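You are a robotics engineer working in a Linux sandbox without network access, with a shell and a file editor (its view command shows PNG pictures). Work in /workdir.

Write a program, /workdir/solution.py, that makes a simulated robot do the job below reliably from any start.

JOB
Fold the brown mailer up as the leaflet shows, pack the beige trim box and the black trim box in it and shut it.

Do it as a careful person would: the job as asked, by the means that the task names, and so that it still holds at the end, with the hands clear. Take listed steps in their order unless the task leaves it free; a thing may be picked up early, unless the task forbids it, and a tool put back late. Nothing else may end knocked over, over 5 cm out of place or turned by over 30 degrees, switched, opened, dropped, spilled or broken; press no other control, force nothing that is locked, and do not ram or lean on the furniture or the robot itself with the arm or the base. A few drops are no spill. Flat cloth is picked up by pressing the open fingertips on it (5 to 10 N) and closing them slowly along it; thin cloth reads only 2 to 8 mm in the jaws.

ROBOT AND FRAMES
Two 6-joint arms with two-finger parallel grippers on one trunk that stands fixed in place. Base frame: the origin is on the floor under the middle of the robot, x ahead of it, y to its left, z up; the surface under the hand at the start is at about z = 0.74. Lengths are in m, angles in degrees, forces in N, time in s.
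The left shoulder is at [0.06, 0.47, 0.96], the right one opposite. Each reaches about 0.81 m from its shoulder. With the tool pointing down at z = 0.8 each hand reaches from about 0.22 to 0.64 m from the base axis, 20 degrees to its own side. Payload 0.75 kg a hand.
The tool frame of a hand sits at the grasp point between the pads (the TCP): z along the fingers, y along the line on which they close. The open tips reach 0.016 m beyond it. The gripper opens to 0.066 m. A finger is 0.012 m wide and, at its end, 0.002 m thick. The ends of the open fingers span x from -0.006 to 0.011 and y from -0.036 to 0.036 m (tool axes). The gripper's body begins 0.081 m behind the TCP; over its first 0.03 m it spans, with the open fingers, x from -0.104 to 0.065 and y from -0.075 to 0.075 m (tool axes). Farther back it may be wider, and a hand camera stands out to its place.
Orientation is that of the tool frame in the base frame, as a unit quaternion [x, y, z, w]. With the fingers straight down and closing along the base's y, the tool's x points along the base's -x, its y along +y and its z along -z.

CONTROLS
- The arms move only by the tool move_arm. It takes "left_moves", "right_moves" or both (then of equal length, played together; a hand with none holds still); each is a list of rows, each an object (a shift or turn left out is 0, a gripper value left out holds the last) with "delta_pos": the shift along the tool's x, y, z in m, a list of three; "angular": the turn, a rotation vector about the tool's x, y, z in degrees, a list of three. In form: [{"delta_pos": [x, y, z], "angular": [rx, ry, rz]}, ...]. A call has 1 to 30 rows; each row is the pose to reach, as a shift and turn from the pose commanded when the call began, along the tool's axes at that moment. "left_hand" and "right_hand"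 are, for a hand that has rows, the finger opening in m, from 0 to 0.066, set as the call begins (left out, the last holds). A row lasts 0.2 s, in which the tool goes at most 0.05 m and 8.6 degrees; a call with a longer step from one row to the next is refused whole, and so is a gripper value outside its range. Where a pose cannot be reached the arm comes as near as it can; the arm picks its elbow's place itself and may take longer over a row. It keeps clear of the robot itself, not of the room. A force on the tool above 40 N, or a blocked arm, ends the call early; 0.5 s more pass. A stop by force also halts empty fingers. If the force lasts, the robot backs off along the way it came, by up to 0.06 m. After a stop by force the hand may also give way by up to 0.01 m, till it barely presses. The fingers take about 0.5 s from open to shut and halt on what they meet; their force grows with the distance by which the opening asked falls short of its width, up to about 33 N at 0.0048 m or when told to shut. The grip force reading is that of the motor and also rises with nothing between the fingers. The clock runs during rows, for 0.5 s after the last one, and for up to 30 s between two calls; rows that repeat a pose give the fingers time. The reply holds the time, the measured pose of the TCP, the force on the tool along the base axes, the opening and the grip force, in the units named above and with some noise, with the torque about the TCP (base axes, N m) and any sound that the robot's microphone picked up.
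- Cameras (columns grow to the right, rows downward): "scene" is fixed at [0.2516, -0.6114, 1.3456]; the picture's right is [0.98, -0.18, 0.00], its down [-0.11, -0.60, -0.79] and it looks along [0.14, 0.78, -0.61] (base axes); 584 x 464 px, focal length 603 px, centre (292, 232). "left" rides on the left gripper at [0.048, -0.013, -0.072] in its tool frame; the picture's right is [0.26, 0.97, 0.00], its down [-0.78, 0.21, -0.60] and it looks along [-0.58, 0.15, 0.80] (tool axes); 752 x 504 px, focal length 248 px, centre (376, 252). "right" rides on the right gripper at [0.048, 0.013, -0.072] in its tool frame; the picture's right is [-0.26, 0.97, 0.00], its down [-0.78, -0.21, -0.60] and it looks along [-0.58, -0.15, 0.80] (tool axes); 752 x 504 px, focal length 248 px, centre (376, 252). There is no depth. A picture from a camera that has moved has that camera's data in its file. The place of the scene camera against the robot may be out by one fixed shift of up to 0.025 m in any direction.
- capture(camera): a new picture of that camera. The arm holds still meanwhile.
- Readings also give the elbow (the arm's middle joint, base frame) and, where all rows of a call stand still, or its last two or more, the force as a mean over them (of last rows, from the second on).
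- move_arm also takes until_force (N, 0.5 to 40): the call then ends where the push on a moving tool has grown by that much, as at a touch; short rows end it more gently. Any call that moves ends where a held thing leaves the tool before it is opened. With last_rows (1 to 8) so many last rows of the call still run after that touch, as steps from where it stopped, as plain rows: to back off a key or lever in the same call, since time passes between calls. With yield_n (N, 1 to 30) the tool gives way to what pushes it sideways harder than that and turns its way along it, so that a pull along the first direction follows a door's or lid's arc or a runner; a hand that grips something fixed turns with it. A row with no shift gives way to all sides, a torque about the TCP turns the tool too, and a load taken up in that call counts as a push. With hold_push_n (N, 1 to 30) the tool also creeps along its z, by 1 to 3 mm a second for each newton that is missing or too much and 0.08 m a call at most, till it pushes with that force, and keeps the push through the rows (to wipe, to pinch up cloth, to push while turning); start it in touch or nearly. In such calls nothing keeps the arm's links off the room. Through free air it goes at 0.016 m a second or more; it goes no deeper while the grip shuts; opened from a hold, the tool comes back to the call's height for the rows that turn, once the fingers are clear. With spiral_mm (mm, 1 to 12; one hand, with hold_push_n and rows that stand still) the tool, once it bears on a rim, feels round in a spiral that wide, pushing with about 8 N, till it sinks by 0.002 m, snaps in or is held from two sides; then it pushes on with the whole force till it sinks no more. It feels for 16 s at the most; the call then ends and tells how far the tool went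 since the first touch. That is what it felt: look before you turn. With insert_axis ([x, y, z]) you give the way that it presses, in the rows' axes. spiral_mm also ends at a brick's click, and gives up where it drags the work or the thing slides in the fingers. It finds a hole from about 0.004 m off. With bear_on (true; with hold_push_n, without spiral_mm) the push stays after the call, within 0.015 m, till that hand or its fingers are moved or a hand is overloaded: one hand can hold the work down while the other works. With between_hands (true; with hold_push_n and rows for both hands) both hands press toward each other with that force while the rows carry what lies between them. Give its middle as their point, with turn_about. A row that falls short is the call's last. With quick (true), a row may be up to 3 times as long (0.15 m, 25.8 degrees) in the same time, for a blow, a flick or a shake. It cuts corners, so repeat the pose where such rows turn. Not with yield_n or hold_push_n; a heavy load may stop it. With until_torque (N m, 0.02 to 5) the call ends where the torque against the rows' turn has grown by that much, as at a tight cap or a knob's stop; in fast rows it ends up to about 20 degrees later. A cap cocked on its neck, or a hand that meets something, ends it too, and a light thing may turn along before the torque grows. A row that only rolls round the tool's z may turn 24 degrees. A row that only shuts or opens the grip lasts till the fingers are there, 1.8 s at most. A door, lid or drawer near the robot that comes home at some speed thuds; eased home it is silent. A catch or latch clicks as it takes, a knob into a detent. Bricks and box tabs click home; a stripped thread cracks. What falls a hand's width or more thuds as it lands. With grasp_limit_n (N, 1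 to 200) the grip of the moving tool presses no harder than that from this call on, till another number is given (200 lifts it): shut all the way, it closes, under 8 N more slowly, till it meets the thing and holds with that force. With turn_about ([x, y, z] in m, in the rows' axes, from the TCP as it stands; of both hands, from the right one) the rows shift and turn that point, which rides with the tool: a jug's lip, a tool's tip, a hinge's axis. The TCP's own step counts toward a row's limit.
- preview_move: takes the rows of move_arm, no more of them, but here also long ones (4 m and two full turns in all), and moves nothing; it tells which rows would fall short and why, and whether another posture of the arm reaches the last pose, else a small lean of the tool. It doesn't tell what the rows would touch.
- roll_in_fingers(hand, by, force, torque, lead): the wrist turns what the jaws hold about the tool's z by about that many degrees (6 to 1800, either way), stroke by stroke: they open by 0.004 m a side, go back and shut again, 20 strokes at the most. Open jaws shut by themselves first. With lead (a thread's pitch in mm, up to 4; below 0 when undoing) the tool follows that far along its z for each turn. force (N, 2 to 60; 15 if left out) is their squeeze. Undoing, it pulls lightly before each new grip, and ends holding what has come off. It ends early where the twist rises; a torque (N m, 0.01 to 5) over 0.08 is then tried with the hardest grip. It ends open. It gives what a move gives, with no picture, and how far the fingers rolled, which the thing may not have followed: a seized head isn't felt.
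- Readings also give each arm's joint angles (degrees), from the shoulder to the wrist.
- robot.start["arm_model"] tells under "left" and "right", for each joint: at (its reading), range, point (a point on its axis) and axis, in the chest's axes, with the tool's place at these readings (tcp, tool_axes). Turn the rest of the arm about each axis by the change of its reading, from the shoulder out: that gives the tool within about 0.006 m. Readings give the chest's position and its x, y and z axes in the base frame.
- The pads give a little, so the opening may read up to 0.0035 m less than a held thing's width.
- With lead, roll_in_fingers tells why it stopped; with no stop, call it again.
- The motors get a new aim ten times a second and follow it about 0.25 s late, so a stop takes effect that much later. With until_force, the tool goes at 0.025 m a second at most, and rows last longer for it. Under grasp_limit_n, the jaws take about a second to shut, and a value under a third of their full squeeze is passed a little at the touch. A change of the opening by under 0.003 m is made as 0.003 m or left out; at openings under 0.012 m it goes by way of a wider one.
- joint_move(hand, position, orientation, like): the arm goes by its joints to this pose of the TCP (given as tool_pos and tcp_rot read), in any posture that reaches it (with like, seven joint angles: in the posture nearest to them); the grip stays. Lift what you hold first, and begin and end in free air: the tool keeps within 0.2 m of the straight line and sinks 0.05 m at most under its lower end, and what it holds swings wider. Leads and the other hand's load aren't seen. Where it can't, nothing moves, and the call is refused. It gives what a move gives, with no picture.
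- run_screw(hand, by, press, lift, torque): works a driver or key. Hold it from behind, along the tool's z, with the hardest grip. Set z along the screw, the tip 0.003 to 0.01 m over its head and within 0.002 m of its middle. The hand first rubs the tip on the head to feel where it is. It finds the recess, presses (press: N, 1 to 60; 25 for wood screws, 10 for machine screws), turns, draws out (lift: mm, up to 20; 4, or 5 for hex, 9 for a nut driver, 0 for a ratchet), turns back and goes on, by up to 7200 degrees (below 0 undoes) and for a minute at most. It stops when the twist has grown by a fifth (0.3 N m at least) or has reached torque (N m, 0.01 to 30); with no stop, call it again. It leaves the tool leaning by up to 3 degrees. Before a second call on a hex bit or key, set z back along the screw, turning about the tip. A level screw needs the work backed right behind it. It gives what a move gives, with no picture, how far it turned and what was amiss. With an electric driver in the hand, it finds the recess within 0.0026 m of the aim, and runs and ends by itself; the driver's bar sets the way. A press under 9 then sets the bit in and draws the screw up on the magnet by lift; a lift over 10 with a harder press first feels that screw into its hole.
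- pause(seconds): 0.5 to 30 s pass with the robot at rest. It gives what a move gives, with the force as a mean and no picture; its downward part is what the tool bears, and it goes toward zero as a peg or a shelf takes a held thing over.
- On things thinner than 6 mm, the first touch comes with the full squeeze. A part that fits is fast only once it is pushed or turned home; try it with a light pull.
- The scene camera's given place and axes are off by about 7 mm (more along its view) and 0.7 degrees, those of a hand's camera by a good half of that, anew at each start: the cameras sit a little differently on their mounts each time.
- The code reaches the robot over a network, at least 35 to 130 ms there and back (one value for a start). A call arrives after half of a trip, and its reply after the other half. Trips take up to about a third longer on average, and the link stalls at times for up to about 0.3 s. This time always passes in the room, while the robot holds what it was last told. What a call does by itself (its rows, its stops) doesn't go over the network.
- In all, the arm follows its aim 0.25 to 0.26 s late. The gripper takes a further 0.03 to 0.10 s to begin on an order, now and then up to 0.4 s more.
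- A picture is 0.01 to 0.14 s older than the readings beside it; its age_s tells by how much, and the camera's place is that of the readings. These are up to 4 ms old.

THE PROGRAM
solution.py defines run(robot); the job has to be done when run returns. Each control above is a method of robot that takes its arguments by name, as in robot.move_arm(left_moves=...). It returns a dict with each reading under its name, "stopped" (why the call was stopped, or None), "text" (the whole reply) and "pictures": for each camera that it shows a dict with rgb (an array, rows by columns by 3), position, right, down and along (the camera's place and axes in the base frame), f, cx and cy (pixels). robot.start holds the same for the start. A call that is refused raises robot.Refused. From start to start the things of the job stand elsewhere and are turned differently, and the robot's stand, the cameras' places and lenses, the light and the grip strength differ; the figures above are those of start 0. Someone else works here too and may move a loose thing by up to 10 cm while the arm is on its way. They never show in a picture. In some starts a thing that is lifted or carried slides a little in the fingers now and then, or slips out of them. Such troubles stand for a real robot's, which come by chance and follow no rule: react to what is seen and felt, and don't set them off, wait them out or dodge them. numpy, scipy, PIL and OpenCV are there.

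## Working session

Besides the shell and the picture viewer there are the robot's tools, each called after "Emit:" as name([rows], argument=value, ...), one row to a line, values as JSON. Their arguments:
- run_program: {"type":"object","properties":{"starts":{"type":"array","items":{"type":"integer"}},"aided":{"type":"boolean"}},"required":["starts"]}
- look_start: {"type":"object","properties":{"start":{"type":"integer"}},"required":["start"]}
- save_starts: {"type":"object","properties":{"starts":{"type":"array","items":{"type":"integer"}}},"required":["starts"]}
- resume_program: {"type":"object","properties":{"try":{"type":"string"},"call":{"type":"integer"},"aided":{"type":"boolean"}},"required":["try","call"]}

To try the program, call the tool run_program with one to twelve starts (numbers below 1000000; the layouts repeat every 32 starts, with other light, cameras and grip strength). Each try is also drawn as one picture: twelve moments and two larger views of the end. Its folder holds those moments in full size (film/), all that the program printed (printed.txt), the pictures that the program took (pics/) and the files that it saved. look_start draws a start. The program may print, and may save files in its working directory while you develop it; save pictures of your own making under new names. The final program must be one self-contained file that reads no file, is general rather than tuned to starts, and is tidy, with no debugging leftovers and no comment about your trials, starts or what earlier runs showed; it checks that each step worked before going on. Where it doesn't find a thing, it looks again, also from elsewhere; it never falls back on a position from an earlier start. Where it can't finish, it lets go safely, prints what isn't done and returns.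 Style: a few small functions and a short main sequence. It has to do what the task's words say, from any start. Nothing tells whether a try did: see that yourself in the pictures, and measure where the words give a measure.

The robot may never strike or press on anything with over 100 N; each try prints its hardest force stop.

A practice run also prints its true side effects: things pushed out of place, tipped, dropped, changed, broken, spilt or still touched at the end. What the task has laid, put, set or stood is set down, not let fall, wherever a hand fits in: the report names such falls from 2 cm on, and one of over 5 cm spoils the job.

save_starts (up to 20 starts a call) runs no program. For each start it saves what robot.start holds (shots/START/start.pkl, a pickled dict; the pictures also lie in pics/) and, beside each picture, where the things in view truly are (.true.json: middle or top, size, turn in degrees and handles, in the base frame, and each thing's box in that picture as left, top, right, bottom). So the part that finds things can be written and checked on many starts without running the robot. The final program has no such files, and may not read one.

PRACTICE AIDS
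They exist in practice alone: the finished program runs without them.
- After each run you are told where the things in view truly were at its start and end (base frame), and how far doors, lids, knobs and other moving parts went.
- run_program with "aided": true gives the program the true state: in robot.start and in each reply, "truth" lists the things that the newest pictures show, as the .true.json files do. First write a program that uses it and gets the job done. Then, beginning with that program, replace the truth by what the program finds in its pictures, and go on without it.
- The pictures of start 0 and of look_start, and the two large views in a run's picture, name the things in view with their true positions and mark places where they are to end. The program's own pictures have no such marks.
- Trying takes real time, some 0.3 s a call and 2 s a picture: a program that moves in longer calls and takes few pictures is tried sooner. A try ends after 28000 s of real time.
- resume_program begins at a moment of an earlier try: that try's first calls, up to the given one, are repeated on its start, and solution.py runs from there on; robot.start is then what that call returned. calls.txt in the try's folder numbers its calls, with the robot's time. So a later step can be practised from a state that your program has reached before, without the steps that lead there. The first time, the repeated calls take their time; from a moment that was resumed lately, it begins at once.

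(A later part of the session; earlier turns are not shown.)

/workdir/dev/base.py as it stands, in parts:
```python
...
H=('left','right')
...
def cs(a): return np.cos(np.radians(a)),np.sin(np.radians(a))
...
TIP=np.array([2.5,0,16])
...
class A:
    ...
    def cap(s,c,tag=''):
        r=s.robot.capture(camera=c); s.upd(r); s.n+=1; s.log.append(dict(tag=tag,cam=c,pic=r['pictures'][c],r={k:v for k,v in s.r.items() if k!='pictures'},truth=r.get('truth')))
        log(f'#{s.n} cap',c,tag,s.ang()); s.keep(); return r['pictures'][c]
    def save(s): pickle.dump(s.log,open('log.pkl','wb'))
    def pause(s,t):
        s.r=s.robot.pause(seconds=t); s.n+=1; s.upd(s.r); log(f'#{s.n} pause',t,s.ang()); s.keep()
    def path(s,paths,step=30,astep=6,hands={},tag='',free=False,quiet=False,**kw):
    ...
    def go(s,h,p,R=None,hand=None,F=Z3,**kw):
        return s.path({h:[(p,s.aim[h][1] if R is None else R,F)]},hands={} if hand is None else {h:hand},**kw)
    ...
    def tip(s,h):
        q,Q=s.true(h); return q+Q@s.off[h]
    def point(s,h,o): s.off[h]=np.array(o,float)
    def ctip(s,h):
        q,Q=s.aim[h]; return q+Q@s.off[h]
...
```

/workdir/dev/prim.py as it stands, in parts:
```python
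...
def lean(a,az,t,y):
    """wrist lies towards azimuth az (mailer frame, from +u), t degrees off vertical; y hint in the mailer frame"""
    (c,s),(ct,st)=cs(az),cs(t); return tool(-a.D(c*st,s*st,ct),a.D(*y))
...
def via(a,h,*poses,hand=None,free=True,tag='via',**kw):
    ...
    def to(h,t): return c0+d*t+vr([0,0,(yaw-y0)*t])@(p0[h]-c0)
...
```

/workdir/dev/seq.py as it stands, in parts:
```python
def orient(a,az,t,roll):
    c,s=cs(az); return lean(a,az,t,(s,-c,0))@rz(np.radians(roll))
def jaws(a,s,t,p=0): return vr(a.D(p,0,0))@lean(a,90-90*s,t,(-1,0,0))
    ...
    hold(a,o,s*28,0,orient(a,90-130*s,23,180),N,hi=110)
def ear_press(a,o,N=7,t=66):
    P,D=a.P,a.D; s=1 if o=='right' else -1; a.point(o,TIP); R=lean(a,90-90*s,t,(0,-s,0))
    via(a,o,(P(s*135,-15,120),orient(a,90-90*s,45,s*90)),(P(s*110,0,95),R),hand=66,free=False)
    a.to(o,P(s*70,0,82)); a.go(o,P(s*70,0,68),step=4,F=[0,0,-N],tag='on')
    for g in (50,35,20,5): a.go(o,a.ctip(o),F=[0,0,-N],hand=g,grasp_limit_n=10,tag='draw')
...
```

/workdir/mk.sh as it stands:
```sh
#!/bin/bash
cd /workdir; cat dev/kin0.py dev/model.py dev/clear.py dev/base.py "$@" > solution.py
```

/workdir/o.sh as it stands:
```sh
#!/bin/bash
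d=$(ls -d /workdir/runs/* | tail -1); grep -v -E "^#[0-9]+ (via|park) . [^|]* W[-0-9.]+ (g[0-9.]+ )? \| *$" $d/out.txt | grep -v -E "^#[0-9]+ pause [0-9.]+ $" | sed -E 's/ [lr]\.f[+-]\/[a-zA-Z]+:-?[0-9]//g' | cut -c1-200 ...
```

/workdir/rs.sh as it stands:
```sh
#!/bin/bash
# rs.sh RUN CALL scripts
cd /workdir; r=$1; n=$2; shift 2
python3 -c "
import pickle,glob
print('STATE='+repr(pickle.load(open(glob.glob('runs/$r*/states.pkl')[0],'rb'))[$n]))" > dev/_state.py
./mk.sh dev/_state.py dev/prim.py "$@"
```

View /workdir/pics/m.png

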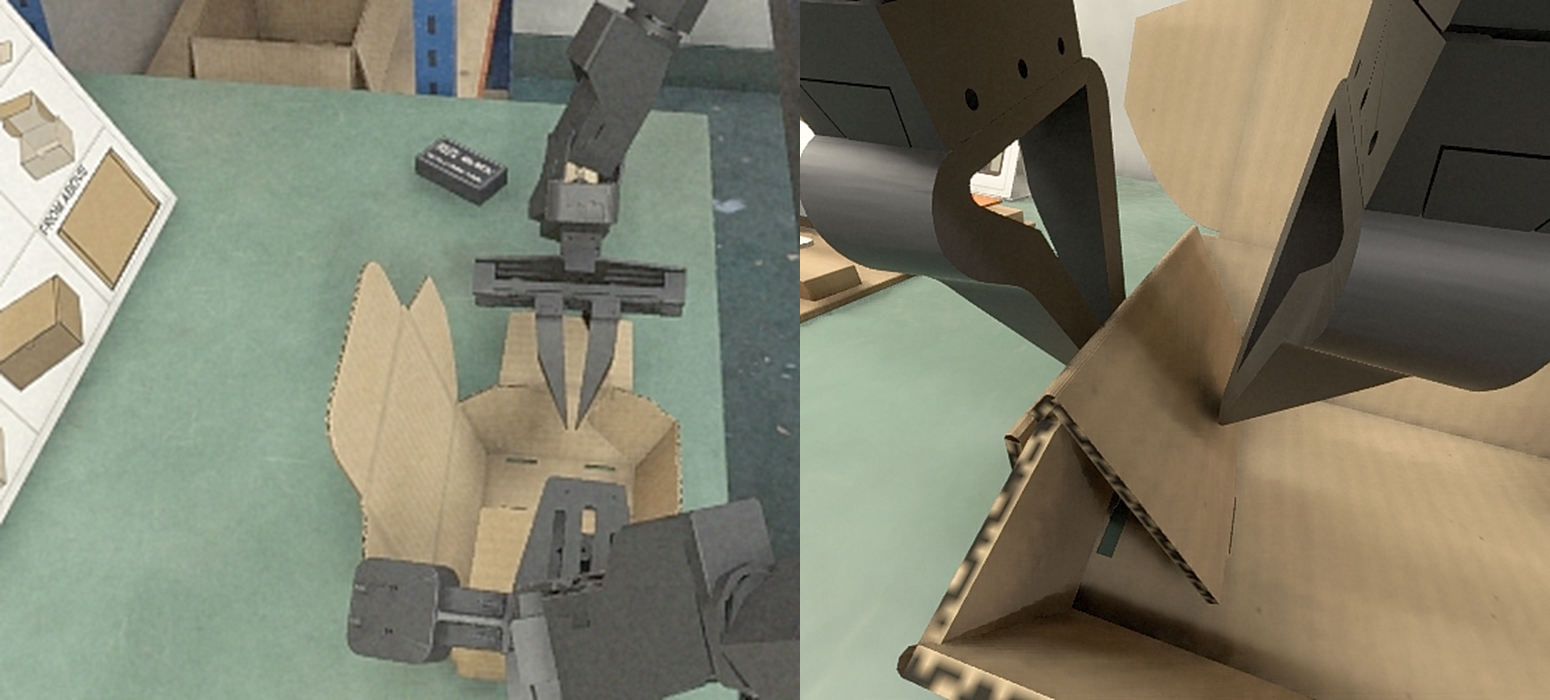

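```bash
cd /workdir; python3 - <<'E'
s=open('dev/seq.py').read(); s=s[:s.index('def ear_press')]
s+='''def ear_press(a,o,N=14,t=70):
    P,D=a.P,a.D; s=1 if o=='right' else -1; a.point(o,TIP); R=lean(a,90-90*s,t,(0,-s,0))
    a.go(o,a.tip(o)+[0,0,3],quiet=True); a.go(o,a.tip(o)+[0,0,100],quiet=True)
    via(a,o,(P(s*135,-15,120),orient(a,90-90*s,45,s*90)),(P(s*100,-5,105),R),hand=66,free=False)
    a.to(o,P(s*50,0,84)); a.go(o,P(s*50,0,67),step=4,F=[0,0,-N],tag='on')
    for g in (52,38,24): a.go(o,a.ctip(o),F=[0,0,-N],hand=g,grasp_limit_n=12,tag='draw')
def fat(a,s,v,al,r,t,N=0,M=0): c,sn=cs(al); return a.P(s*(88+r*c+2*sn),v,r*sn),jaws(a,s,t),a.D(-s*(N*c+M*sn),0,M*c)
def flap(a,s,v=-8):
    P,D=a.P,a.D; h,o=H[s>0],H[s<0]
    a.point(h,TIP); via(a,h,(P(s*234,v,60),jaws(a,s,32)),hand=0,free=False,grasp_limit_n=200)
    a.to(h,P(s*232,v,5)); a.go(h,P(s*215,v,4),step=6,F=D(-s*1,0,0),tag='in')
    a.path({h:[fat(a,s,v,*k) for k in ((12,122,32,1.5),(25,117,36,1.5),(40,104,44),(55,80,52),(70,60,55,0,2),(87,52,55,0,2))]},step=8,tag='raise'); a.pause(1)
    a.path({h:[fat(a,s,v,65,54,55),fat(a,s,v,40,58,58)]},tag='ease')
def flap2(a,s,v=-8,grip=15):
    P,D=a.P,a.D; h,o=H[s>0],H[s<0]
    def roll(keys):
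        for u,w,t,p,g,F in keys:
            a.point(h,[2.5,-s*g/2,16]); a.go(h,P(s*u,v,w),jaws(a,s,t,p),hand=g,F=D(0,0,-F),tag=f'roll {u} {w}')
            if a.tip(h)[2]-a.ctip(h)[2]>18: a.save(); raise SystemExit
    a.path({h:[fat(a,s,v,*k) for k in ((60,58,55),(83,56,55,0,1))]},step=8,tag='raise')
    roll(((99,54,55,0,22,0),(98,50,52,0,44,1),(95,47,32,2,44,4),(91,44,15,12,44,5),(91,38,3,18,44,5),(91,28,0,18,44,4),(91,27,0,18,32,3),(91,27,0,18,22,2)))
    a.point(h,TIP); a.go(h,P(s*85,v,27),hand=0,grasp_limit_n=grip,tag='pinch'); a.pause(1); a.cap(h)
    a.go(h,a.ctip(h),hand=0,grasp_limit_n=33,tag='pinch'); a.pause(1)
'''
open('dev/seq.py','w').write(s)
E
cat > dev/r.py <<'E'
def run(robot):
    a=A(robot); P,D=a.P,a.D
    flap(a,-1); ear_press(a,'right'); a.pause(3); flap2(a,-1); a.cap('scene'); a.save()
E
./rs.sh 044 186 dev/seq.py dev/r.py
```

```text
(no output)
```

Emit:
resume_program(try="044_start18", call=186, aided=true)

```text
start 18: the program ran to its end; ended at 480 s after 35 calls; force stops 0; side effects: ml box left side is still touched; ml box left inner is still touched; ml box right front ear is still touched; ml box right back ear is still touched; picture: runs/046_start18/film.png
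truly, at the start (base frame, m): brown mailer middle [0.35, 0.003, 0.741], turned -99.0 degrees; trim box middle [0.355, -0.294, 0.75], turned -82.0 degrees; brown mailer inside top [0.354, 0.003, 0.743], turned -99.0 degrees; trim box middle [0.471, -0.305, 0.75], turned 148.0 degrees; brown mailer front wall middle [0.265, 0.017, 0.741], turned to 0.0 degrees (shut 90.0, open 0.0); brown mailer back wall middle [0.434, -0.01, 0.741], turned to -0.0 degrees (shut 90.0, open 0.0); brown mailer left outer wall middle [0.368, 0.122, 0.741], turned to -0.0 degrees (shut 90.0, open 0.0); brown mailer right outer wall middle [0.331, -0.115, 0.741], turned to -0.0 degrees (shut 90.0, open 0.0); brown mailer left front ear middle [0.283, 0.124, 0.741], turned to -0.0 degrees (shut 90.0, open 0.0); brown mailer left back ear middle [0.449, 0.098, 0.741], turned to 0.0 degrees (shut 90.0, open 0.0); brown mailer right front ear middle [0.25, -0.091, 0.741], turned to -0.0 degrees (shut 90.0, open 0.0); brown mailer right back ear middle [0.416, -0.117, 0.741], turned to 0.0 degrees (shut 90.0, open 0.0); brown mailer left wall top middle [0.373, 0.156, 0.741], turned to 0.0 degrees (shut 90.0, open 0.0); brown mailer right wall top middle [0.326, -0.15, 0.741], turned to 0.0 degrees (shut 90.0, open 0.0); brown mailer lid middle [0.517, -0.023, 0.741], turned to -0.0 degrees (shut 90.0, open 0.0); brown mailer left inner wall middle [0.379, 0.19, 0.741], turned to 0.0 degrees (shut 90.0, open 0.0)
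truly, at the end (base frame, m): brown mailer middle [0.361, 0.098, 0.742], turned -90.0 degrees; brown mailer inside top [0.365, 0.098, 0.743], turned -90.0 degrees; trim box middle [0.471, -0.305, 0.75], turned 148.0 degrees; brown mailer left inner wall middle [0.36, 0.18, 0.777], turned to 116.8 degrees (shut 90.0, open 0.0); brown mailer left outer wall middle [0.36, 0.186, 0.774], turned to 90.3 degrees (shut 90.0, open 0.0); brown mailer left wall top middle [0.36, 0.183, 0.807], turned to 63.0 degrees (shut 90.0, open 0.0); brown mailer left front ear middle [0.326, 0.183, 0.775], turned to 89.8 degrees (shut 90.0, open 0.0); brown mailer left back ear middle [0.395, 0.183, 0.775], turned to 89.8 degrees (shut 90.0, open 0.0); brown mailer right front ear middle [0.323, -0.001, 0.774], turned to 55.2 degrees (shut 90.0, open 0.0); brown mailer right back ear middle [0.401, -0.001, 0.774], turned to 54.7 degrees (shut 90.0, open 0.0); brown mailer right outer wall middle [0.361, -0.022, 0.742], turned to 0.3 degrees (shut 90.0, open 0.0); brown mailer right lid wing middle [0.431, -0.002, 0.856], turned to 0.1 degrees (shut 90.0, open 0.0); brown mailer front wall middle [0.302, 0.097, 0.773], turned to 82.1 degrees (shut 90.0, open 0.0); brown mailer back wall middle [0.419, 0.098, 0.773], turned to 81.3 degrees (shut 90.0, open 0.0); brown mailer left lid wing middle [0.43, 0.198, 0.857], turned to -0.3 degrees (shut 90.0, open 0.0); brown mailer right wall top middle [0.362, -0.057, 0.742], turned to -0.0 degrees (shut 90.0, open 0.0)
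truly, parts that move: brown mailer front wall turns from 90 (shut) to 0 (open) degrees: 0 at the start, 0 to 84.1 on the way, 82.1 at the end; brown mailer back wall turns from 90 (shut) to 0 (open) degrees: -0 at the start, -0 to 81.3 on the way, 81.3 at the end; brown mailer left outer wall turns from 90 (shut) to 0 (open) degrees: -0 at the start, -0 to 92.2 on the way, 90.3 at the end; brown mailer right outer wall turns from 90 (shut) to 0 (open) degrees: -0 at the start, -0 to 3.8 on the way, 0.3 at the end; brown mailer left front ear turns from 90 (shut) to 0 (open) degrees: -0 at the start, -0 to 105.5 on the way, 89.8 at the end; brown mailer left back ear turns from 90 (shut) to 0 (open) degrees: 0 at the start, 0 to 102.4 on the way, 89.8 at the end; brown mailer right front ear turns from 90 (shut) to 0 (open) degrees: -0 at the start, -0 to 58.8 on the way, 55.2 at the end; brown mailer right back ear turns from 90 (shut) to 0 (open) degrees: 0 at the start, 0 to 65.6 on the way, 54.7 at the end
```

```bash
cd /workdir; ./o.sh
```

```text
#187 via l (-232 -10 59) e(2 -3 -1) F(1 1 4) W-2.1 g0.0 front=72 back=62 fearL=73 bearL=70 fearR=59 bearR=66 lid=3 innerL=16 innerR=15 M=360,99,741/-90 | 
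#191 in l (-215 -7 6) e(0 1 2) F(-3 -5 5) W0.9 M=359,99,741/-90 |
#192 raise l (-93 -9 54) e(-0 -1 2) F(-4 -4 3) W1.8 outerL=86 fearL=88 bearL=87 innerL=26 |
#194 ease l (-131 -11 40) e(3 -3 2) F(1 2 2) W-2.4 outerL=45 fearL=74 bearL=70 |
#197 via r (104 -24 111) e(-2 1 1) F(-7 5 -4) W-0.4 g65.5 outerL=44 M=359,98,741/-90 |
#198 via r (109 -24 111) e(-1 1 5) F(-1 0 3) W-0.3 g65.5  |
#199 via r (100 -4 109) e(0 1 4) F(0 0 4) W-0.1 g65.5  |
#202 on r (56 4 61) e(6 4 -6) F(4 -3 20) W1.1 g65.3 front=78 back=56 bearR=62 M=359,98,742/-90 |
#203 draw r (56 6 59) e(6 5 -8) F(5 -1 19) W1.6 g51.8 front=84 back=61 fearL=79 fearR=57 bearR=61 |
#204 draw r (57 5 58) e(7 5 -9) F(6 -5 19) W1.6 g37.2 front=82 back=69 fearL=77 fearR=58 |
#205 draw r (59 2 54) e(7 3 -13) F(4 -3 16) W1.1 g22.8 back=79 outerL=42 outerR=1 bearL=74 bearR=59 M=360,100,743/-90 t1 |
#207 raise l (-97 -8 57) e(-0 -0 1) F(-2 -1 -6) W0.6 outerL=81 fearL=88 bearL=87 |
#208 roll 99 54 l (-100 -8 55) e(-2 1 1) F(-1 -0 -6) W1.4 g21.9 outerL=89 outerR=3 fearL=89 bearL=89 M=360,101,746/-90 t3 |
#209 roll 98 50 l (-106 -4 49) e(-8 2 -1) F(-6 -2 -4) W4.5 g43.5 outerL=92 outerR=4 fearL=101 bearL=98 topL=6 innerL=28 M=360,101,747/-89 t4 |
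#210 roll 95 47 l (-101 -4 50) e(-6 6 2) F(-3 -0 -0) W3.3 g43.9 back=80 outerR=1 fearL=106 bearL=102 fearR=52 bearR=54 topL=26 innerL=56 M=360,101,741/-90 |
#211 roll 91 44 l (-92 -5 46) e(-1 3 2) F(-5 -4 4) W1.6 g44.0 outerL=90 fearL=90 bearL=90 topL=52 innerL=59 |
#212 roll 91 38 l (-90 -5 41) e(1 3 3) F(-5 -4 4) W1.0 g44.0 topL=61 innerL=65 |
#213 roll 91 28 l (-89 -3 33) e(2 5 5) F(-5 -3 4) W1.1 g44.2 topL=62 innerL=73 |
#214 roll 91 27 l (-90 -2 30) e(1 6 3) F(0 0 1) W0.7 g30.8 stopped in row 1 (left hand): the held thing left the tool; the commanded pose is now the measured one innerL=88 M=361,101,741/-90 |
#215 roll 91 27 l (-90 -2 30) e(3 6 3) F(6 4 -5) W-0.7 g21.2 outerL=89 fearR=53 innerL=101 M=361,98,741/-90 |
#216 pinch l (-84 -3 30) e(1 5 3) F(6 3 -0) W0.0 g8.5 outerL=90 fearR=55 topL=63 innerL=116 M=361,98,742/-90 |
#218 cap left  
#219 pinch l (-84 -4 30) e(1 4 3) F(4 2 0) W0.0 g8.3  |
#221 cap scene  
```

```bash
cd /workdir && ls && ls dev runs | head -100 && cat dev/base.py
```

```text
cal006.pkl
dev
ev.py
geo.py
lay.py
mk.sh
mont.py
o.sh
pics
plan.py
rect.py
rs.sh
runs
shots
solution.py
start0
t1.py
t10.py
t2.py
t3.py
t4.py
t5.py
t6.py
t7.py
t8.py
t9.py
dev:
_state.py
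base.py
clear.py
e1.py
e10.py
e11.py
e12.py
e13.py
e14.py
e2.py
e3.py
e4.py
e5.py
e6.py
e7.py
e8.py
e9.py
kin0.py
model.py
prim.py
r.py
seq.py
trk0.py

runs:
003_start6
004_start18
005_start18
006_start18
007_start18
008_start18
009_start18
010_start18
011_start18
012_start18
013_start18
014_start18
015_start18
016_start18
017_start18
018_start18
019_start18
020_start18
021_start18
022_start18
023_start18
024_start18
025_start18
026_start18
027_start18
028_start18
029_start18
030_start18
031_start18
032_start18
033_start18
034_start18
035_start18
036_start18
037_start18
038_start18
039_start18
040_start18
041_start18
042_start18
043_start18
044_start18
045_start18
046_start18
import numpy as np, pickle, cv2
np.set_printoptions(suppress=True,precision=2,linewidth=200)
H=('left','right')
_f=open('out.txt','w')
def log(*a): print(*a,file=_f,flush=True)
def fmt(v,n=0): return '('+' '.join(f'{x:.{n}f}' for x in v)+')'
def pose(r,h): return np.array(r[h+'_tool_pos'])*1000, Rot.from_quat(r[h+'_tcp_rot']).as_matrix()
def tool(z,y):
    z=np.array(z,float);z/=np.linalg.norm(z);y=np.array(y,float);y=y-z*(y@z);y/=np.linalg.norm(y)
    return np.c_[np.cross(y,z),y,z]
def cs(a): return np.cos(np.radians(a)),np.sin(np.radians(a))
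def rv(R): return Rot.from_matrix(R).as_rotvec(degrees=True)
def vr(v): return Rot.from_rotvec(v,degrees=True).as_matrix()
TIP=np.array([2.5,0,16])
BAND=np.array([.08,.52,.38,.15,.2,.3]); KP=np.array([80,230,235,50,70,28.])
OFF={'left':np.array([1.87,0.27,0.16,-3.36,-1.91,1.22]),'right':np.array([-2.45,0.58,-1.35,4.23,3.96,-1.21])}
SHORT={'front wall':'front','back wall':'back','lid':'lid','tuck flap':'tuck'}
for n,s_ in (('left','L'),('right','R')):
    for k,v in {'front ear':'fear','back ear':'bear','outer wall':'outer','wall top':'top','inner wall':'inner','lid wing':'wing'}.items(): SHORT[n+' '+k]=v+s_
Z3=np.zeros(3)
def bend(h,q,pt,F):
    _,_,o,ax=fk(h,q,True); return np.degrees(np.cross(ax,pt-o)@F/1000/KP)
class A:
    def __init__(s,robot):
        s.robot=robot; s.r=robot.start; s.log=[]
        s.cmd={h:pose(s.r,h) for h in H}; s.off={h:TIP for h in H}
        s.aim={h:s.true(h) for h in H}; s.dir={h:np.zeros(6) for h in H}; s.q={h:jq(s.r,h) for h in H}; s.F={h:Z3 for h in H}; s.b={h:np.zeros(6) for h in H}
        s.T={}; s.A={}; s.shown={}; s.upd(s.r); s.bias={h:np.zeros(6) for h in H}; s.n=0; s.states={}
        if 'STATE' in globals(): s.__dict__.update(pickle.loads(STATE))
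    def keep(s):
        s.states[s.n]=pickle.dumps({k:getattr(s,k) for k in 'cmd off aim dir q F b T A bias n'.split()}); pickle.dump(s.states,open('states.pkl','wb'))
    def true(s,h): return fk(h,jq(s.r,h)+OFF[h])
    def upd(s,r):
        for t in r.get('truth',[]):
            s.T[t['name']]=t
            if 'now' in t: s.A[SHORT[t['name'][13:]]]=t['now']
    def ang(s,full=False):
        m=s.T['brown mailer']; now=dict(s.A,M='%d,%d,%d/%d'%(*np.round(np.array(m['centre'])*1000),m['yaw'])+(' t%d'%m['tilt'] if m['tilt'] else ''))
        o=[f'{k}={v if k=="M" else round(v)}' for k,v in now.items() if (v!=s.shown.get(k) if k=='M' else abs(v-(0 if full else s.shown.get(k,0)))>0.9)]
        s.shown.update({k:v for k,v in now.items() if any(x.startswith(k+'=') for x in o)}); return ' '.join(o)
    def near(s,lim=4):
        c=clearance({h:handpts(h,*s.true(h),s.r[h+'_opening']*1000,jq(s.r,h)+OFF[h]) for h in H},s.c(),s.Rm(),s.A,lim)
        return ' '.join(f'{k}:{v:.0f}' for k,v in c.items() if not(k[2]=='f' and s.F['left' if k[0]=='l' else 'right'][2]<-9))
    def cap(s,c,tag=''):
        r=s.robot.capture(camera=c); s.upd(r); s.n+=1; s.log.append(dict(tag=tag,cam=c,pic=r['pictures'][c],r={k:v for k,v in s.r.items() if k!='pictures'},truth=r.get('truth')))
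        log(f'#{s.n} cap',c,tag,s.ang()); s.keep(); return r['pictures'][c]
    def save(s): pickle.dump(s.log,open('log.pkl','wb'))
    def pause(s,t):
        s.r=s.robot.pause(seconds=t); s.n+=1; s.upd(s.r); log(f'#{s.n} pause',t,s.ang()); s.keep()
    def path(s,paths,step=30,astep=6,hands={},tag='',free=False,quiet=False,**kw):
        if free:
            paths={h:v+v[-1:] for h,v in paths.items()}
            for h in paths: s.q[h]=jq(s.r,h)
        n=len(next(iter(paths.values()))); rows={h:[] for h in paths}
        prev={h:(s.ctip(h),s.aim[h][1],s.F[h]) for h in paths}
        for i in range(n):
            tg={h:(np.array(paths[h][i][0],float),paths[h][i][1],np.array(paths[h][i][2],float) if len(paths[h][i])>2 else Z3) for h in paths}
            k=int(max(max(1,np.ceil(np.linalg.norm(tg[h][0]-prev[h][0])/step-1e-6),np.ceil(np.linalg.norm(rv(prev[h][1].T@tg[h][1]))/astep-1e-6),np.ceil(np.linalg.norm(tg[h][2]-prev[h][2])/3.5-1e-6)) for h in paths))
            for h in paths:
                v=rv(prev[h][1].T@tg[h][1])
                for j in range(1,k+1):
                    R=prev[h][1]@vr(v*j/k); pt=prev[h][0]+(tg[h][0]-prev[h][0])*j/k; p=pt-R@s.off[h]; F=prev[h][2]+(tg[h][2]-prev[h][2])*j/k
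                    qs=[ik(h,p,R,f) for f in (0,1)]
                    if qs[0] is None: log('UNREACH',h,p); s.save(); raise SystemExit
                    q=min(qs,key=lambda q:abs(q-OFF[h]-s.q[h]).sum())-OFF[h]; b=bend(h,q+OFF[h],pt,F)
                    s.dir[h]=np.clip(s.dir[h]+(q-s.q[h]+(b-s.b[h]))/0.15,-1,1); s.q[h]=q; s.b[h]=b
                    rows[h].append((fk(h,q-s.bias[h]+BAND*s.dir[h]+b),(p,R),F))
            prev=tg
        N=len(next(iter(rows.values())))
        for i in range(0,N,30):
            a={}
            for h in paths:
                p0,R0=s.cmd[h]
                a[h+'_moves']=[dict(delta_pos=list(R0.T@(p-p0)/1000),angular=list(rv(R0.T@R))) for (p,R),_,_ in rows[h][i:i+30]]
                if h in hands: a[h+'_hand']=hands[h]/1000
            s.r=s.robot.move_arm(**a,**kw); s.upd(s.r); s.n+=1
            extra=[l for l in s.r['text'].split('\n') if not any(l.startswith(p) for p in ('t:','left_','right_','chest','left joints','right joints','stops so'))]
            for h in paths:
                s.cmd[h],s.aim[h],s.F[h]=rows[h][i:i+30][-1]
                if not quiet or extra: log(f'#{s.n}',tag,h[0],fmt(s.loc(s.tip(h))),'e'+fmt(s.Rm().T@(s.tip(h)-s.ctip(h))),'F'+fmt(s.Rm().T@s.r[h+'_wrist_force']),'W%.1f'%s.waist(h),*(['g%.1f'%(s.r[h+'_opening']*1000)] if h in hands or 1<s.r[h+'_opening']*1000<65.5 else []),*(['q'+fmt(s.q[h][3:])] if abs(s.q[h][4])<15 or abs(s.q[h][5])>155 else []),*extra,s.ang(),'|',s.near(2) if h==list(paths)[-1] else '')
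                if 'short' in s.r['text']: log(s.q[h]); s.save(); raise SystemExit
                if s.r['stopped']: s.cmd[h]=pose(s.r,h); s.aim[h]=s.true(h); s.q[h]=jq(s.r,h); s.F[h]=Z3
            s.keep()
            if s.r['stopped']: break
        if free and not s.r['stopped']:
            for h in paths: s.bias[h]+=0.7*np.clip(jq(s.r,h)-s.q[h],-1,1)
        s.keep(); return s.r
    def go(s,h,p,R=None,hand=None,F=Z3,**kw):
        return s.path({h:[(p,s.aim[h][1] if R is None else R,F)]},hands={} if hand is None else {h:hand},**kw)
    def to(s,h,p,R=None,hand=None,tol=1.5,**kw):
        s.go(h,p,R,hand,free=True,quiet=True,**kw)
        for i in range(2):
            if np.linalg.norm(s.tip(h)-p)<tol: break
            s.go(h,p,free=True,quiet=True)
    def waist(s,h):
        q=ik(h,*s.cmd[h])[0]; p=s.tip(h)-[60,470 if h=='left' else -470,0]
        return 80*np.radians(q-jq(s.r,h)[0])/np.hypot(*p[:2])*1000
    def tip(s,h):
        q,Q=s.true(h); return q+Q@s.off[h]
    def point(s,h,o): s.off[h]=np.array(o,float)
    def ctip(s,h):
        q,Q=s.aim[h]; return q+Q@s.off[h]
    def Rm(s): return rz(np.radians(s.T['brown mailer']['yaw']))
    def c(s): return np.r_[np.array(s.T['brown mailer']['centre'][:2])*1000,740]
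    def loc(s,p): return np.round(s.Rm().T@(p-s.c()),1)
    def P(s,u,v,w): return s.c()+s.Rm()@[u,v,w]
    def D(s,u,v,w): return s.Rm()@[u,v,w]
```

```bash
cd /workdir && cat dev/prim.py dev/seq.py dev/r.py && cat mk.sh rs.sh o.sh
```

```text
def pinch_up(a,h,edge,e,sg,press=15,grip=7,top=35,lean=0,gap=5,astep=8,dwell=0):
    """edge (u,v), outward direction e; sg: sign of the tool's y at the outer finger"""
    P,D=a.P,a.D; e3=D(*e,0); ax=np.cross(e3,[0,0,1]); c,s=cs(lean)
    R0=tool(-s*ax-[0,0,c],sg*e3); R0=vr(-ax*2.3)@R0
    a.point(h,[2.5,-sg*17,16]); at=P(*edge,0)+e3*(gap-50)
    a.to(h,at+[0,0,30],R0,66); a.to(h,at+[0,0,10]); a.go(h,at,step=3,quiet=True)
    a.go(h,at+[0,0,2],F=[0,0,-press],quiet=True)
    a.path({h:[(a.ctip(h),R0,[0,0,-press])]*3},hands={h:0},grasp_limit_n=grip,tag=f'shut {press} {grip} {top} {gap} {astep}')
    g=a.r[h+'_opening']*1000; a.point(h,[2.5,-sg*g/2,16]); b=a.ctip(h)
    a.go(h,b,vr(ax*top)@R0,F=[0,0,-press],tag=f'up',astep=astep,quick=astep>8)
    if dwell: a.pause(dwell)
    a.go(h,b+[0,0,2],hand=a.r[h+'_opening']*1000+4,quiet=True); a.go(h,b+[0,0,40],R0,quiet=True)
def press(a,h,u,v,N,R=None,hand=None,hi=60):
    P=a.P
    a.go(h,P(u,v,hi),R,hand,quiet=True);a.to(h,P(u,v,12)); a.go(h,P(u,v,1),step=3,quiet=True); a.go(h,P(u,v,3),F=[0,0,-N],tag='press')
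def lean(a,az,t,y):
    """wrist lies towards azimuth az (mailer frame, from +u), t degrees off vertical; y hint in the mailer frame"""
    (c,s),(ct,st)=cs(az),cs(t); return tool(-a.D(c*st,s*st,ct),a.D(*y))
def lift(a,h,d=40,hand=None):
    a.go(h,a.tip(h)+[0,0,3],quiet=True); a.go(h,a.tip(h)+[0,0,d],hand=hand,quiet=True)
def via(a,h,*poses,hand=None,free=True,tag='via',**kw):
    q=ik(h,*a.aim[h]); out=[]
    for p,R in poses:
        q2=ik(h,p-R@a.off[h],R)
        if q2 is None: log('UNREACH',p); raise SystemExit
        for t in np.linspace(0,1,int(abs(q2-q).max()/4)+2)[1:]:
            x,X=fk(h,q+(q2-q)*t); out.append((x+X@a.off[h],X))
        q=q2
    a.path({h:out},hands={} if hand is None else {h:hand},free=free,tag=tag,step=45,astep=8,**kw)
def drag(a,x,y,yaw,N=5):
    P,D=a.P,a.D; at={'left':(-130,0),'right':(150,0)}; R={'left':lean(a,200,15,(0,1,0)),'right':lean(a,-20,22,(0,-1,0))}
    for h in H: a.point(h,[2.5,0,16]); via(a,h,(P(*at[h],50),R[h]),hand=0)
    a.path({h:[(P(*at[h],12),R[h])] for h in H},free=True,quiet=True); a.path({h:[(P(*at[h],2),R[h])] for h in H},step=3,quiet=True)
    a.path({h:[(P(*at[h],2),R[h],[0,0,-N])] for h in H},tag='press')
    c0=a.c(); y0=a.T['brown mailer']['yaw']; p0={h:a.ctip(h) for h in H}; d=np.array([x,y,740])-c0
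    def to(h,t): return c0+d*t+vr([0,0,(yaw-y0)*t])@(p0[h]-c0)
    a.path({h:[(to(h,t),R[h],(to(h,t)-to(h,t-.1))/np.linalg.norm(to(h,t)-to(h,t-.1))*N*.5+[0,0,-N]) for t in np.linspace(.25,1,4)] for h in H},tag='drag',step=40)
    a.path({h:[(a.tip(h)+[0,0,40],R[h])] for h in H},tag='up')
def orient(a,az,t,roll):
    c,s=cs(az); return lean(a,az,t,(s,-c,0))@rz(np.radians(roll))
def jaws(a,s,t,p=0): return vr(a.D(p,0,0))@lean(a,90-90*s,t,(-1,0,0))
def on(a,ang,n,u,v,w):
    R,t=frames({**a.A,**ang})[n]; return a.P(*(R@[u,v,w]+t))
def hold(a,h,u,v,R,N=22,hand=0,hi=100):
    a.point(h,TIP); via(a,h,(a.P(u,v,hi),R),hand=hand,free=False); press(a,h,u,v,N,hi=25)
def park(a,h):
    s=-1 if h=='left' else 1; a.point(h,TIP)
    a.go(h,a.tip(h)+[0,0,3],quiet=True); p=a.tip(h); p[2]=max(p[2],830); a.go(h,p,quiet=True)
    via(a,h,(a.P(s*190,-20,130),lean(a,90-90*s,8,(-1,0,0))),free=False,tag='park')
def pinches(a):
    P=a.P
    for h,u,v,n,k in (('right',217.5,0,'innerR',(22,13,36)),('left',-217.5,0,'innerL',(22,13,40)),('left',-133.5,-80,'fearL',(16,8,38)),('left',-133.5,82,'bearL',(16,8,38))):
        s=np.sign(u); a.point(h,TIP); via(a,h,(P(u-s*28,v,60),jaws(a,s,0)),free=False)
        pinch_up(a,h,(u,v),(s,0),-s,*k,astep=8,dwell=1); log('set',n,a.A[n])
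        if h=='right': park(a,h)
def thrust(a,e,az):
    P,D=a.P,a.D
    a.point('left',[2.5,33,16]); via(a,'left',(P(-170,e*92,45),lean(a,az,60,(-1,0,0))),hand=66,free=False)
    hold(a,'right',*((10,-10,lean(a,-30,27,(0,-1,0))) if e>0 else (45,20,lean(a,0,27,(-1,0,0)))),25,hi=60)
    a.to('left',P(-142,e*92,10)); a.go('left',P(-110,e*95,5),step=8,quiet=True)
    a.path({'left':[(P(u,e*96,w),a.aim['left'][1],D(f,0,0)) for u,w,f in ((-95,3,0),(-87,3,2),(-80,4,4),(-74,7,4))]},step=3,tag='in')
def back1(a):
    P,D=a.P,a.D; thrust(a,1,180)
    def at(th,u,r,az=0,t=60,N=0,push=0): c,s=cs(th); return P(u,54.1+r*c+1.5*s,r*s+1.3-1.3*c),lean(a,180-az,t,(0,s,-c)),D(push,-s*N,c*N)
    a.path({'left':[at(th,-75,40,12*np.sin(np.radians(th))**3,N=3,push=2*(th<50)) for th in (20,30,45,60,75,90,98)]},step=4,tag='sweep')
    a.pause(1); a.path({'left':[at(t,-78,38,11) for t in (80,60,48)]+[at(45,-165,42,11)]},tag='back'); park(a,'right')
def front(a):
    P,D=a.P,a.D; thrust(a,-1,172)
    def at(th,u,t,az,N=0,push=0,r=44): c,s=cs(th); d=1.3+6*s; return P(u,-54.1-r*c-d*s,1.3+r*s-d*c),lean(a,az,t,(-1,0,0)),D(push,s*N,c*N)
    a.path({'left':[at(*k,N=3,push=2*(k[0]<50)) for k in ((20,-74,60,172),(30,-73,60,174),(45,-72,58,178),(60,-72,55,180),(75,-72,52,180),(88,-72,50,180))]},step=4,tag='sweep')
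    a.path({'left':[at(60,-72,50,180),at(30,-68,50,180),at(30,-20,50,180)]},tag='shift')
    for th in (60,90,105,120,135,148): a.path({'left':[at(th,-20,50,180,N=4)]},step=6,tag=str(th))
    a.pause(2)
    a.path({'left':[at(th,-20,50,180) for th in (130,110,90,65)]+[(P(-60,-85,90),lean(a,180,45,(-1,0,0)))]},tag='back')
    park(a,'right')
def tower(a,keys,wait):
    P=a.P; a.point('left',TIP)
    def at(th,u,r,d,t): c,s=cs(th); return P(u,54.1+r*c+d*s,r*s-d*c),orient(a,180,t,-90)
    th=a.A['back']
    via(a,'left',(P(-190,0,130),orient(a,180,50,-90)),at(th,-165,190,45,70),hand=0,free=False)
    a.path({'left':[at(th,-45,190,45,70)]+[at(*k) for k in keys]},tag='tower',step=15); a.pause(wait)
    a.path({'left':[at(*k) for k in keys[-2:0:-1]+((68,-45,190,20,65),(68,-170,190,20,65))]},tag='back')
def back2(a):
    hold(a,'right',146,0,lean(a,0,30,(0,1,0)),hi=60)
    tower(a,((65,-45,190,16,68),(90,-45,190,10,60),(115,-35,180,5,48),(135,-25,160,3,40),(145,-22,150,2,38)),2)
    park(a,'left'); park(a,'right')
def ears(a,s,top=140):
    P,D=a.P,a.D; h,o=H[s>0],H[s<0]; az=90-90*s
    hold(a,o,-s*45,-12,lean(a,180-az,30,(0,s,0)),20); a.point(h,TIP)
    for e,n in ((1,'bear'),(-1,'fear')):
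        n+='LR'[s>0]
        def at(ph,d,r=36,b=22,N=0):
            R=orient(a,az-s*8*(ph>120),50,s*90) if e>0 else orient(a,az,50,s*60)
            return on(a,{n:ph},n,s*(85+r),e*(54.1+b),-d),R,a.Rm()@frames({**a.A,n:ph})[n][0][:,2]*N
        via(a,h,(P(s*180,e*60,90),at(0,0)[1]),at(0,22,70,40)[:2],hand=0,free=False)
        a.path({h:[at(0,22,b=30)]+[at(k,4.5,N=2) for k in range(15,top+1,15)]},tag=n,step=8); a.pause(1)
        a.path({h:[at(k,5) for k in (110,90,60)]+[(P(s*165,e*30,75),at(0,0)[1])]},tag='out')
    park(a,h)
    if s<0: park(a,o)
def inside(a,o,N=20):
    s=1 if o=='right' else -1
    hold(a,o,s*28,0,orient(a,90-130*s,23,180),N,hi=110)
def ear_press(a,o,N=14,t=70):
    P,D=a.P,a.D; s=1 if o=='right' else -1; a.point(o,TIP); R=lean(a,90-90*s,t,(0,-s,0))
    a.go(o,a.tip(o)+[0,0,3],quiet=True); a.go(o,a.tip(o)+[0,0,100],quiet=True)
    via(a,o,(P(s*135,-15,120),orient(a,90-90*s,45,s*90)),(P(s*100,-5,105),R),hand=66,free=False)
    a.to(o,P(s*50,0,84)); a.go(o,P(s*50,0,67),step=4,F=[0,0,-N],tag='on')
    for g in (52,38,24): a.go(o,a.ctip(o),F=[0,0,-N],hand=g,grasp_limit_n=12,tag='draw')
def fat(a,s,v,al,r,t,N=0,M=0): c,sn=cs(al); return a.P(s*(88+r*c+2*sn),v,r*sn),jaws(a,s,t),a.D(-s*(N*c+M*sn),0,M*c)
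def flap(a,s,v=-8):
    P,D=a.P,a.D; h,o=H[s>0],H[s<0]
    a.point(h,TIP); via(a,h,(P(s*234,v,60),jaws(a,s,32)),hand=0,free=False,grasp_limit_n=200)
    a.to(h,P(s*232,v,5)); a.go(h,P(s*215,v,4),step=6,F=D(-s*1,0,0),tag='in')
    a.path({h:[fat(a,s,v,*k) for k in ((12,122,32,1.5),(25,117,36,1.5),(40,104,44),(55,80,52),(70,60,55,0,2),(87,52,55,0,2))]},step=8,tag='raise'); a.pause(1)
    a.path({h:[fat(a,s,v,65,54,55),fat(a,s,v,40,58,58)]},tag='ease')
def flap2(a,s,v=-8,grip=15):
    P,D=a.P,a.D; h,o=H[s>0],H[s<0]
    def roll(keys):
        for u,w,t,p,g,F in keys:
            a.point(h,[2.5,-s*g/2,16]); a.go(h,P(s*u,v,w),jaws(a,s,t,p),hand=g,F=D(0,0,-F),tag=f'roll {u} {w}')
            if a.tip(h)[2]-a.ctip(h)[2]>18: a.save(); raise SystemExit
    a.path({h:[fat(a,s,v,*k) for k in ((60,58,55),(83,56,55,0,1))]},step=8,tag='raise')
    roll(((99,54,55,0,22,0),(98,50,52,0,44,1),(95,47,32,2,44,4),(91,44,15,12,44,5),(91,38,3,18,44,5),(91,28,0,18,44,4),(91,27,0,18,32,3),(91,27,0,18,22,2)))
    a.point(h,TIP); a.go(h,P(s*85,v,27),hand=0,grasp_limit_n=grip,tag='pinch'); a.pause(1); a.cap(h)
    a.go(h,a.ctip(h),hand=0,grasp_limit_n=33,tag='pinch'); a.pause(1)
def run(robot):
    a=A(robot); P,D=a.P,a.D
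    flap(a,-1); ear_press(a,'right'); a.pause(3); flap2(a,-1); a.cap('scene'); a.save()
#!/bin/bash
cd /workdir; cat dev/kin0.py dev/model.py dev/clear.py dev/base.py "$@" > solution.py
#!/bin/bash
# rs.sh RUN CALL scripts
cd /workdir; r=$1; n=$2; shift 2
python3 -c "
import pickle,glob
print('STATE='+repr(pickle.load(open(glob.glob('runs/$r*/states.pkl')[0],'rb'))[$n]))" > dev/_state.py
./mk.sh dev/_state.py dev/prim.py "$@"
#!/bin/bash
d=$(ls -d /workdir/runs/* | tail -1); grep -v -E "^#[0-9]+ (via|park) . [^|]* W[-0-9.]+ (g[0-9.]+ )? \| *$" $d/out.txt | grep -v -E "^#[0-9]+ pause [0-9.]+ $" | sed -E 's/ [lr]\.f[+-]\/[a-zA-Z]+:-?[0-9]//g' | cut -c1-200 | tail -${1:-200}; tail -5 $d/printed.txt
```

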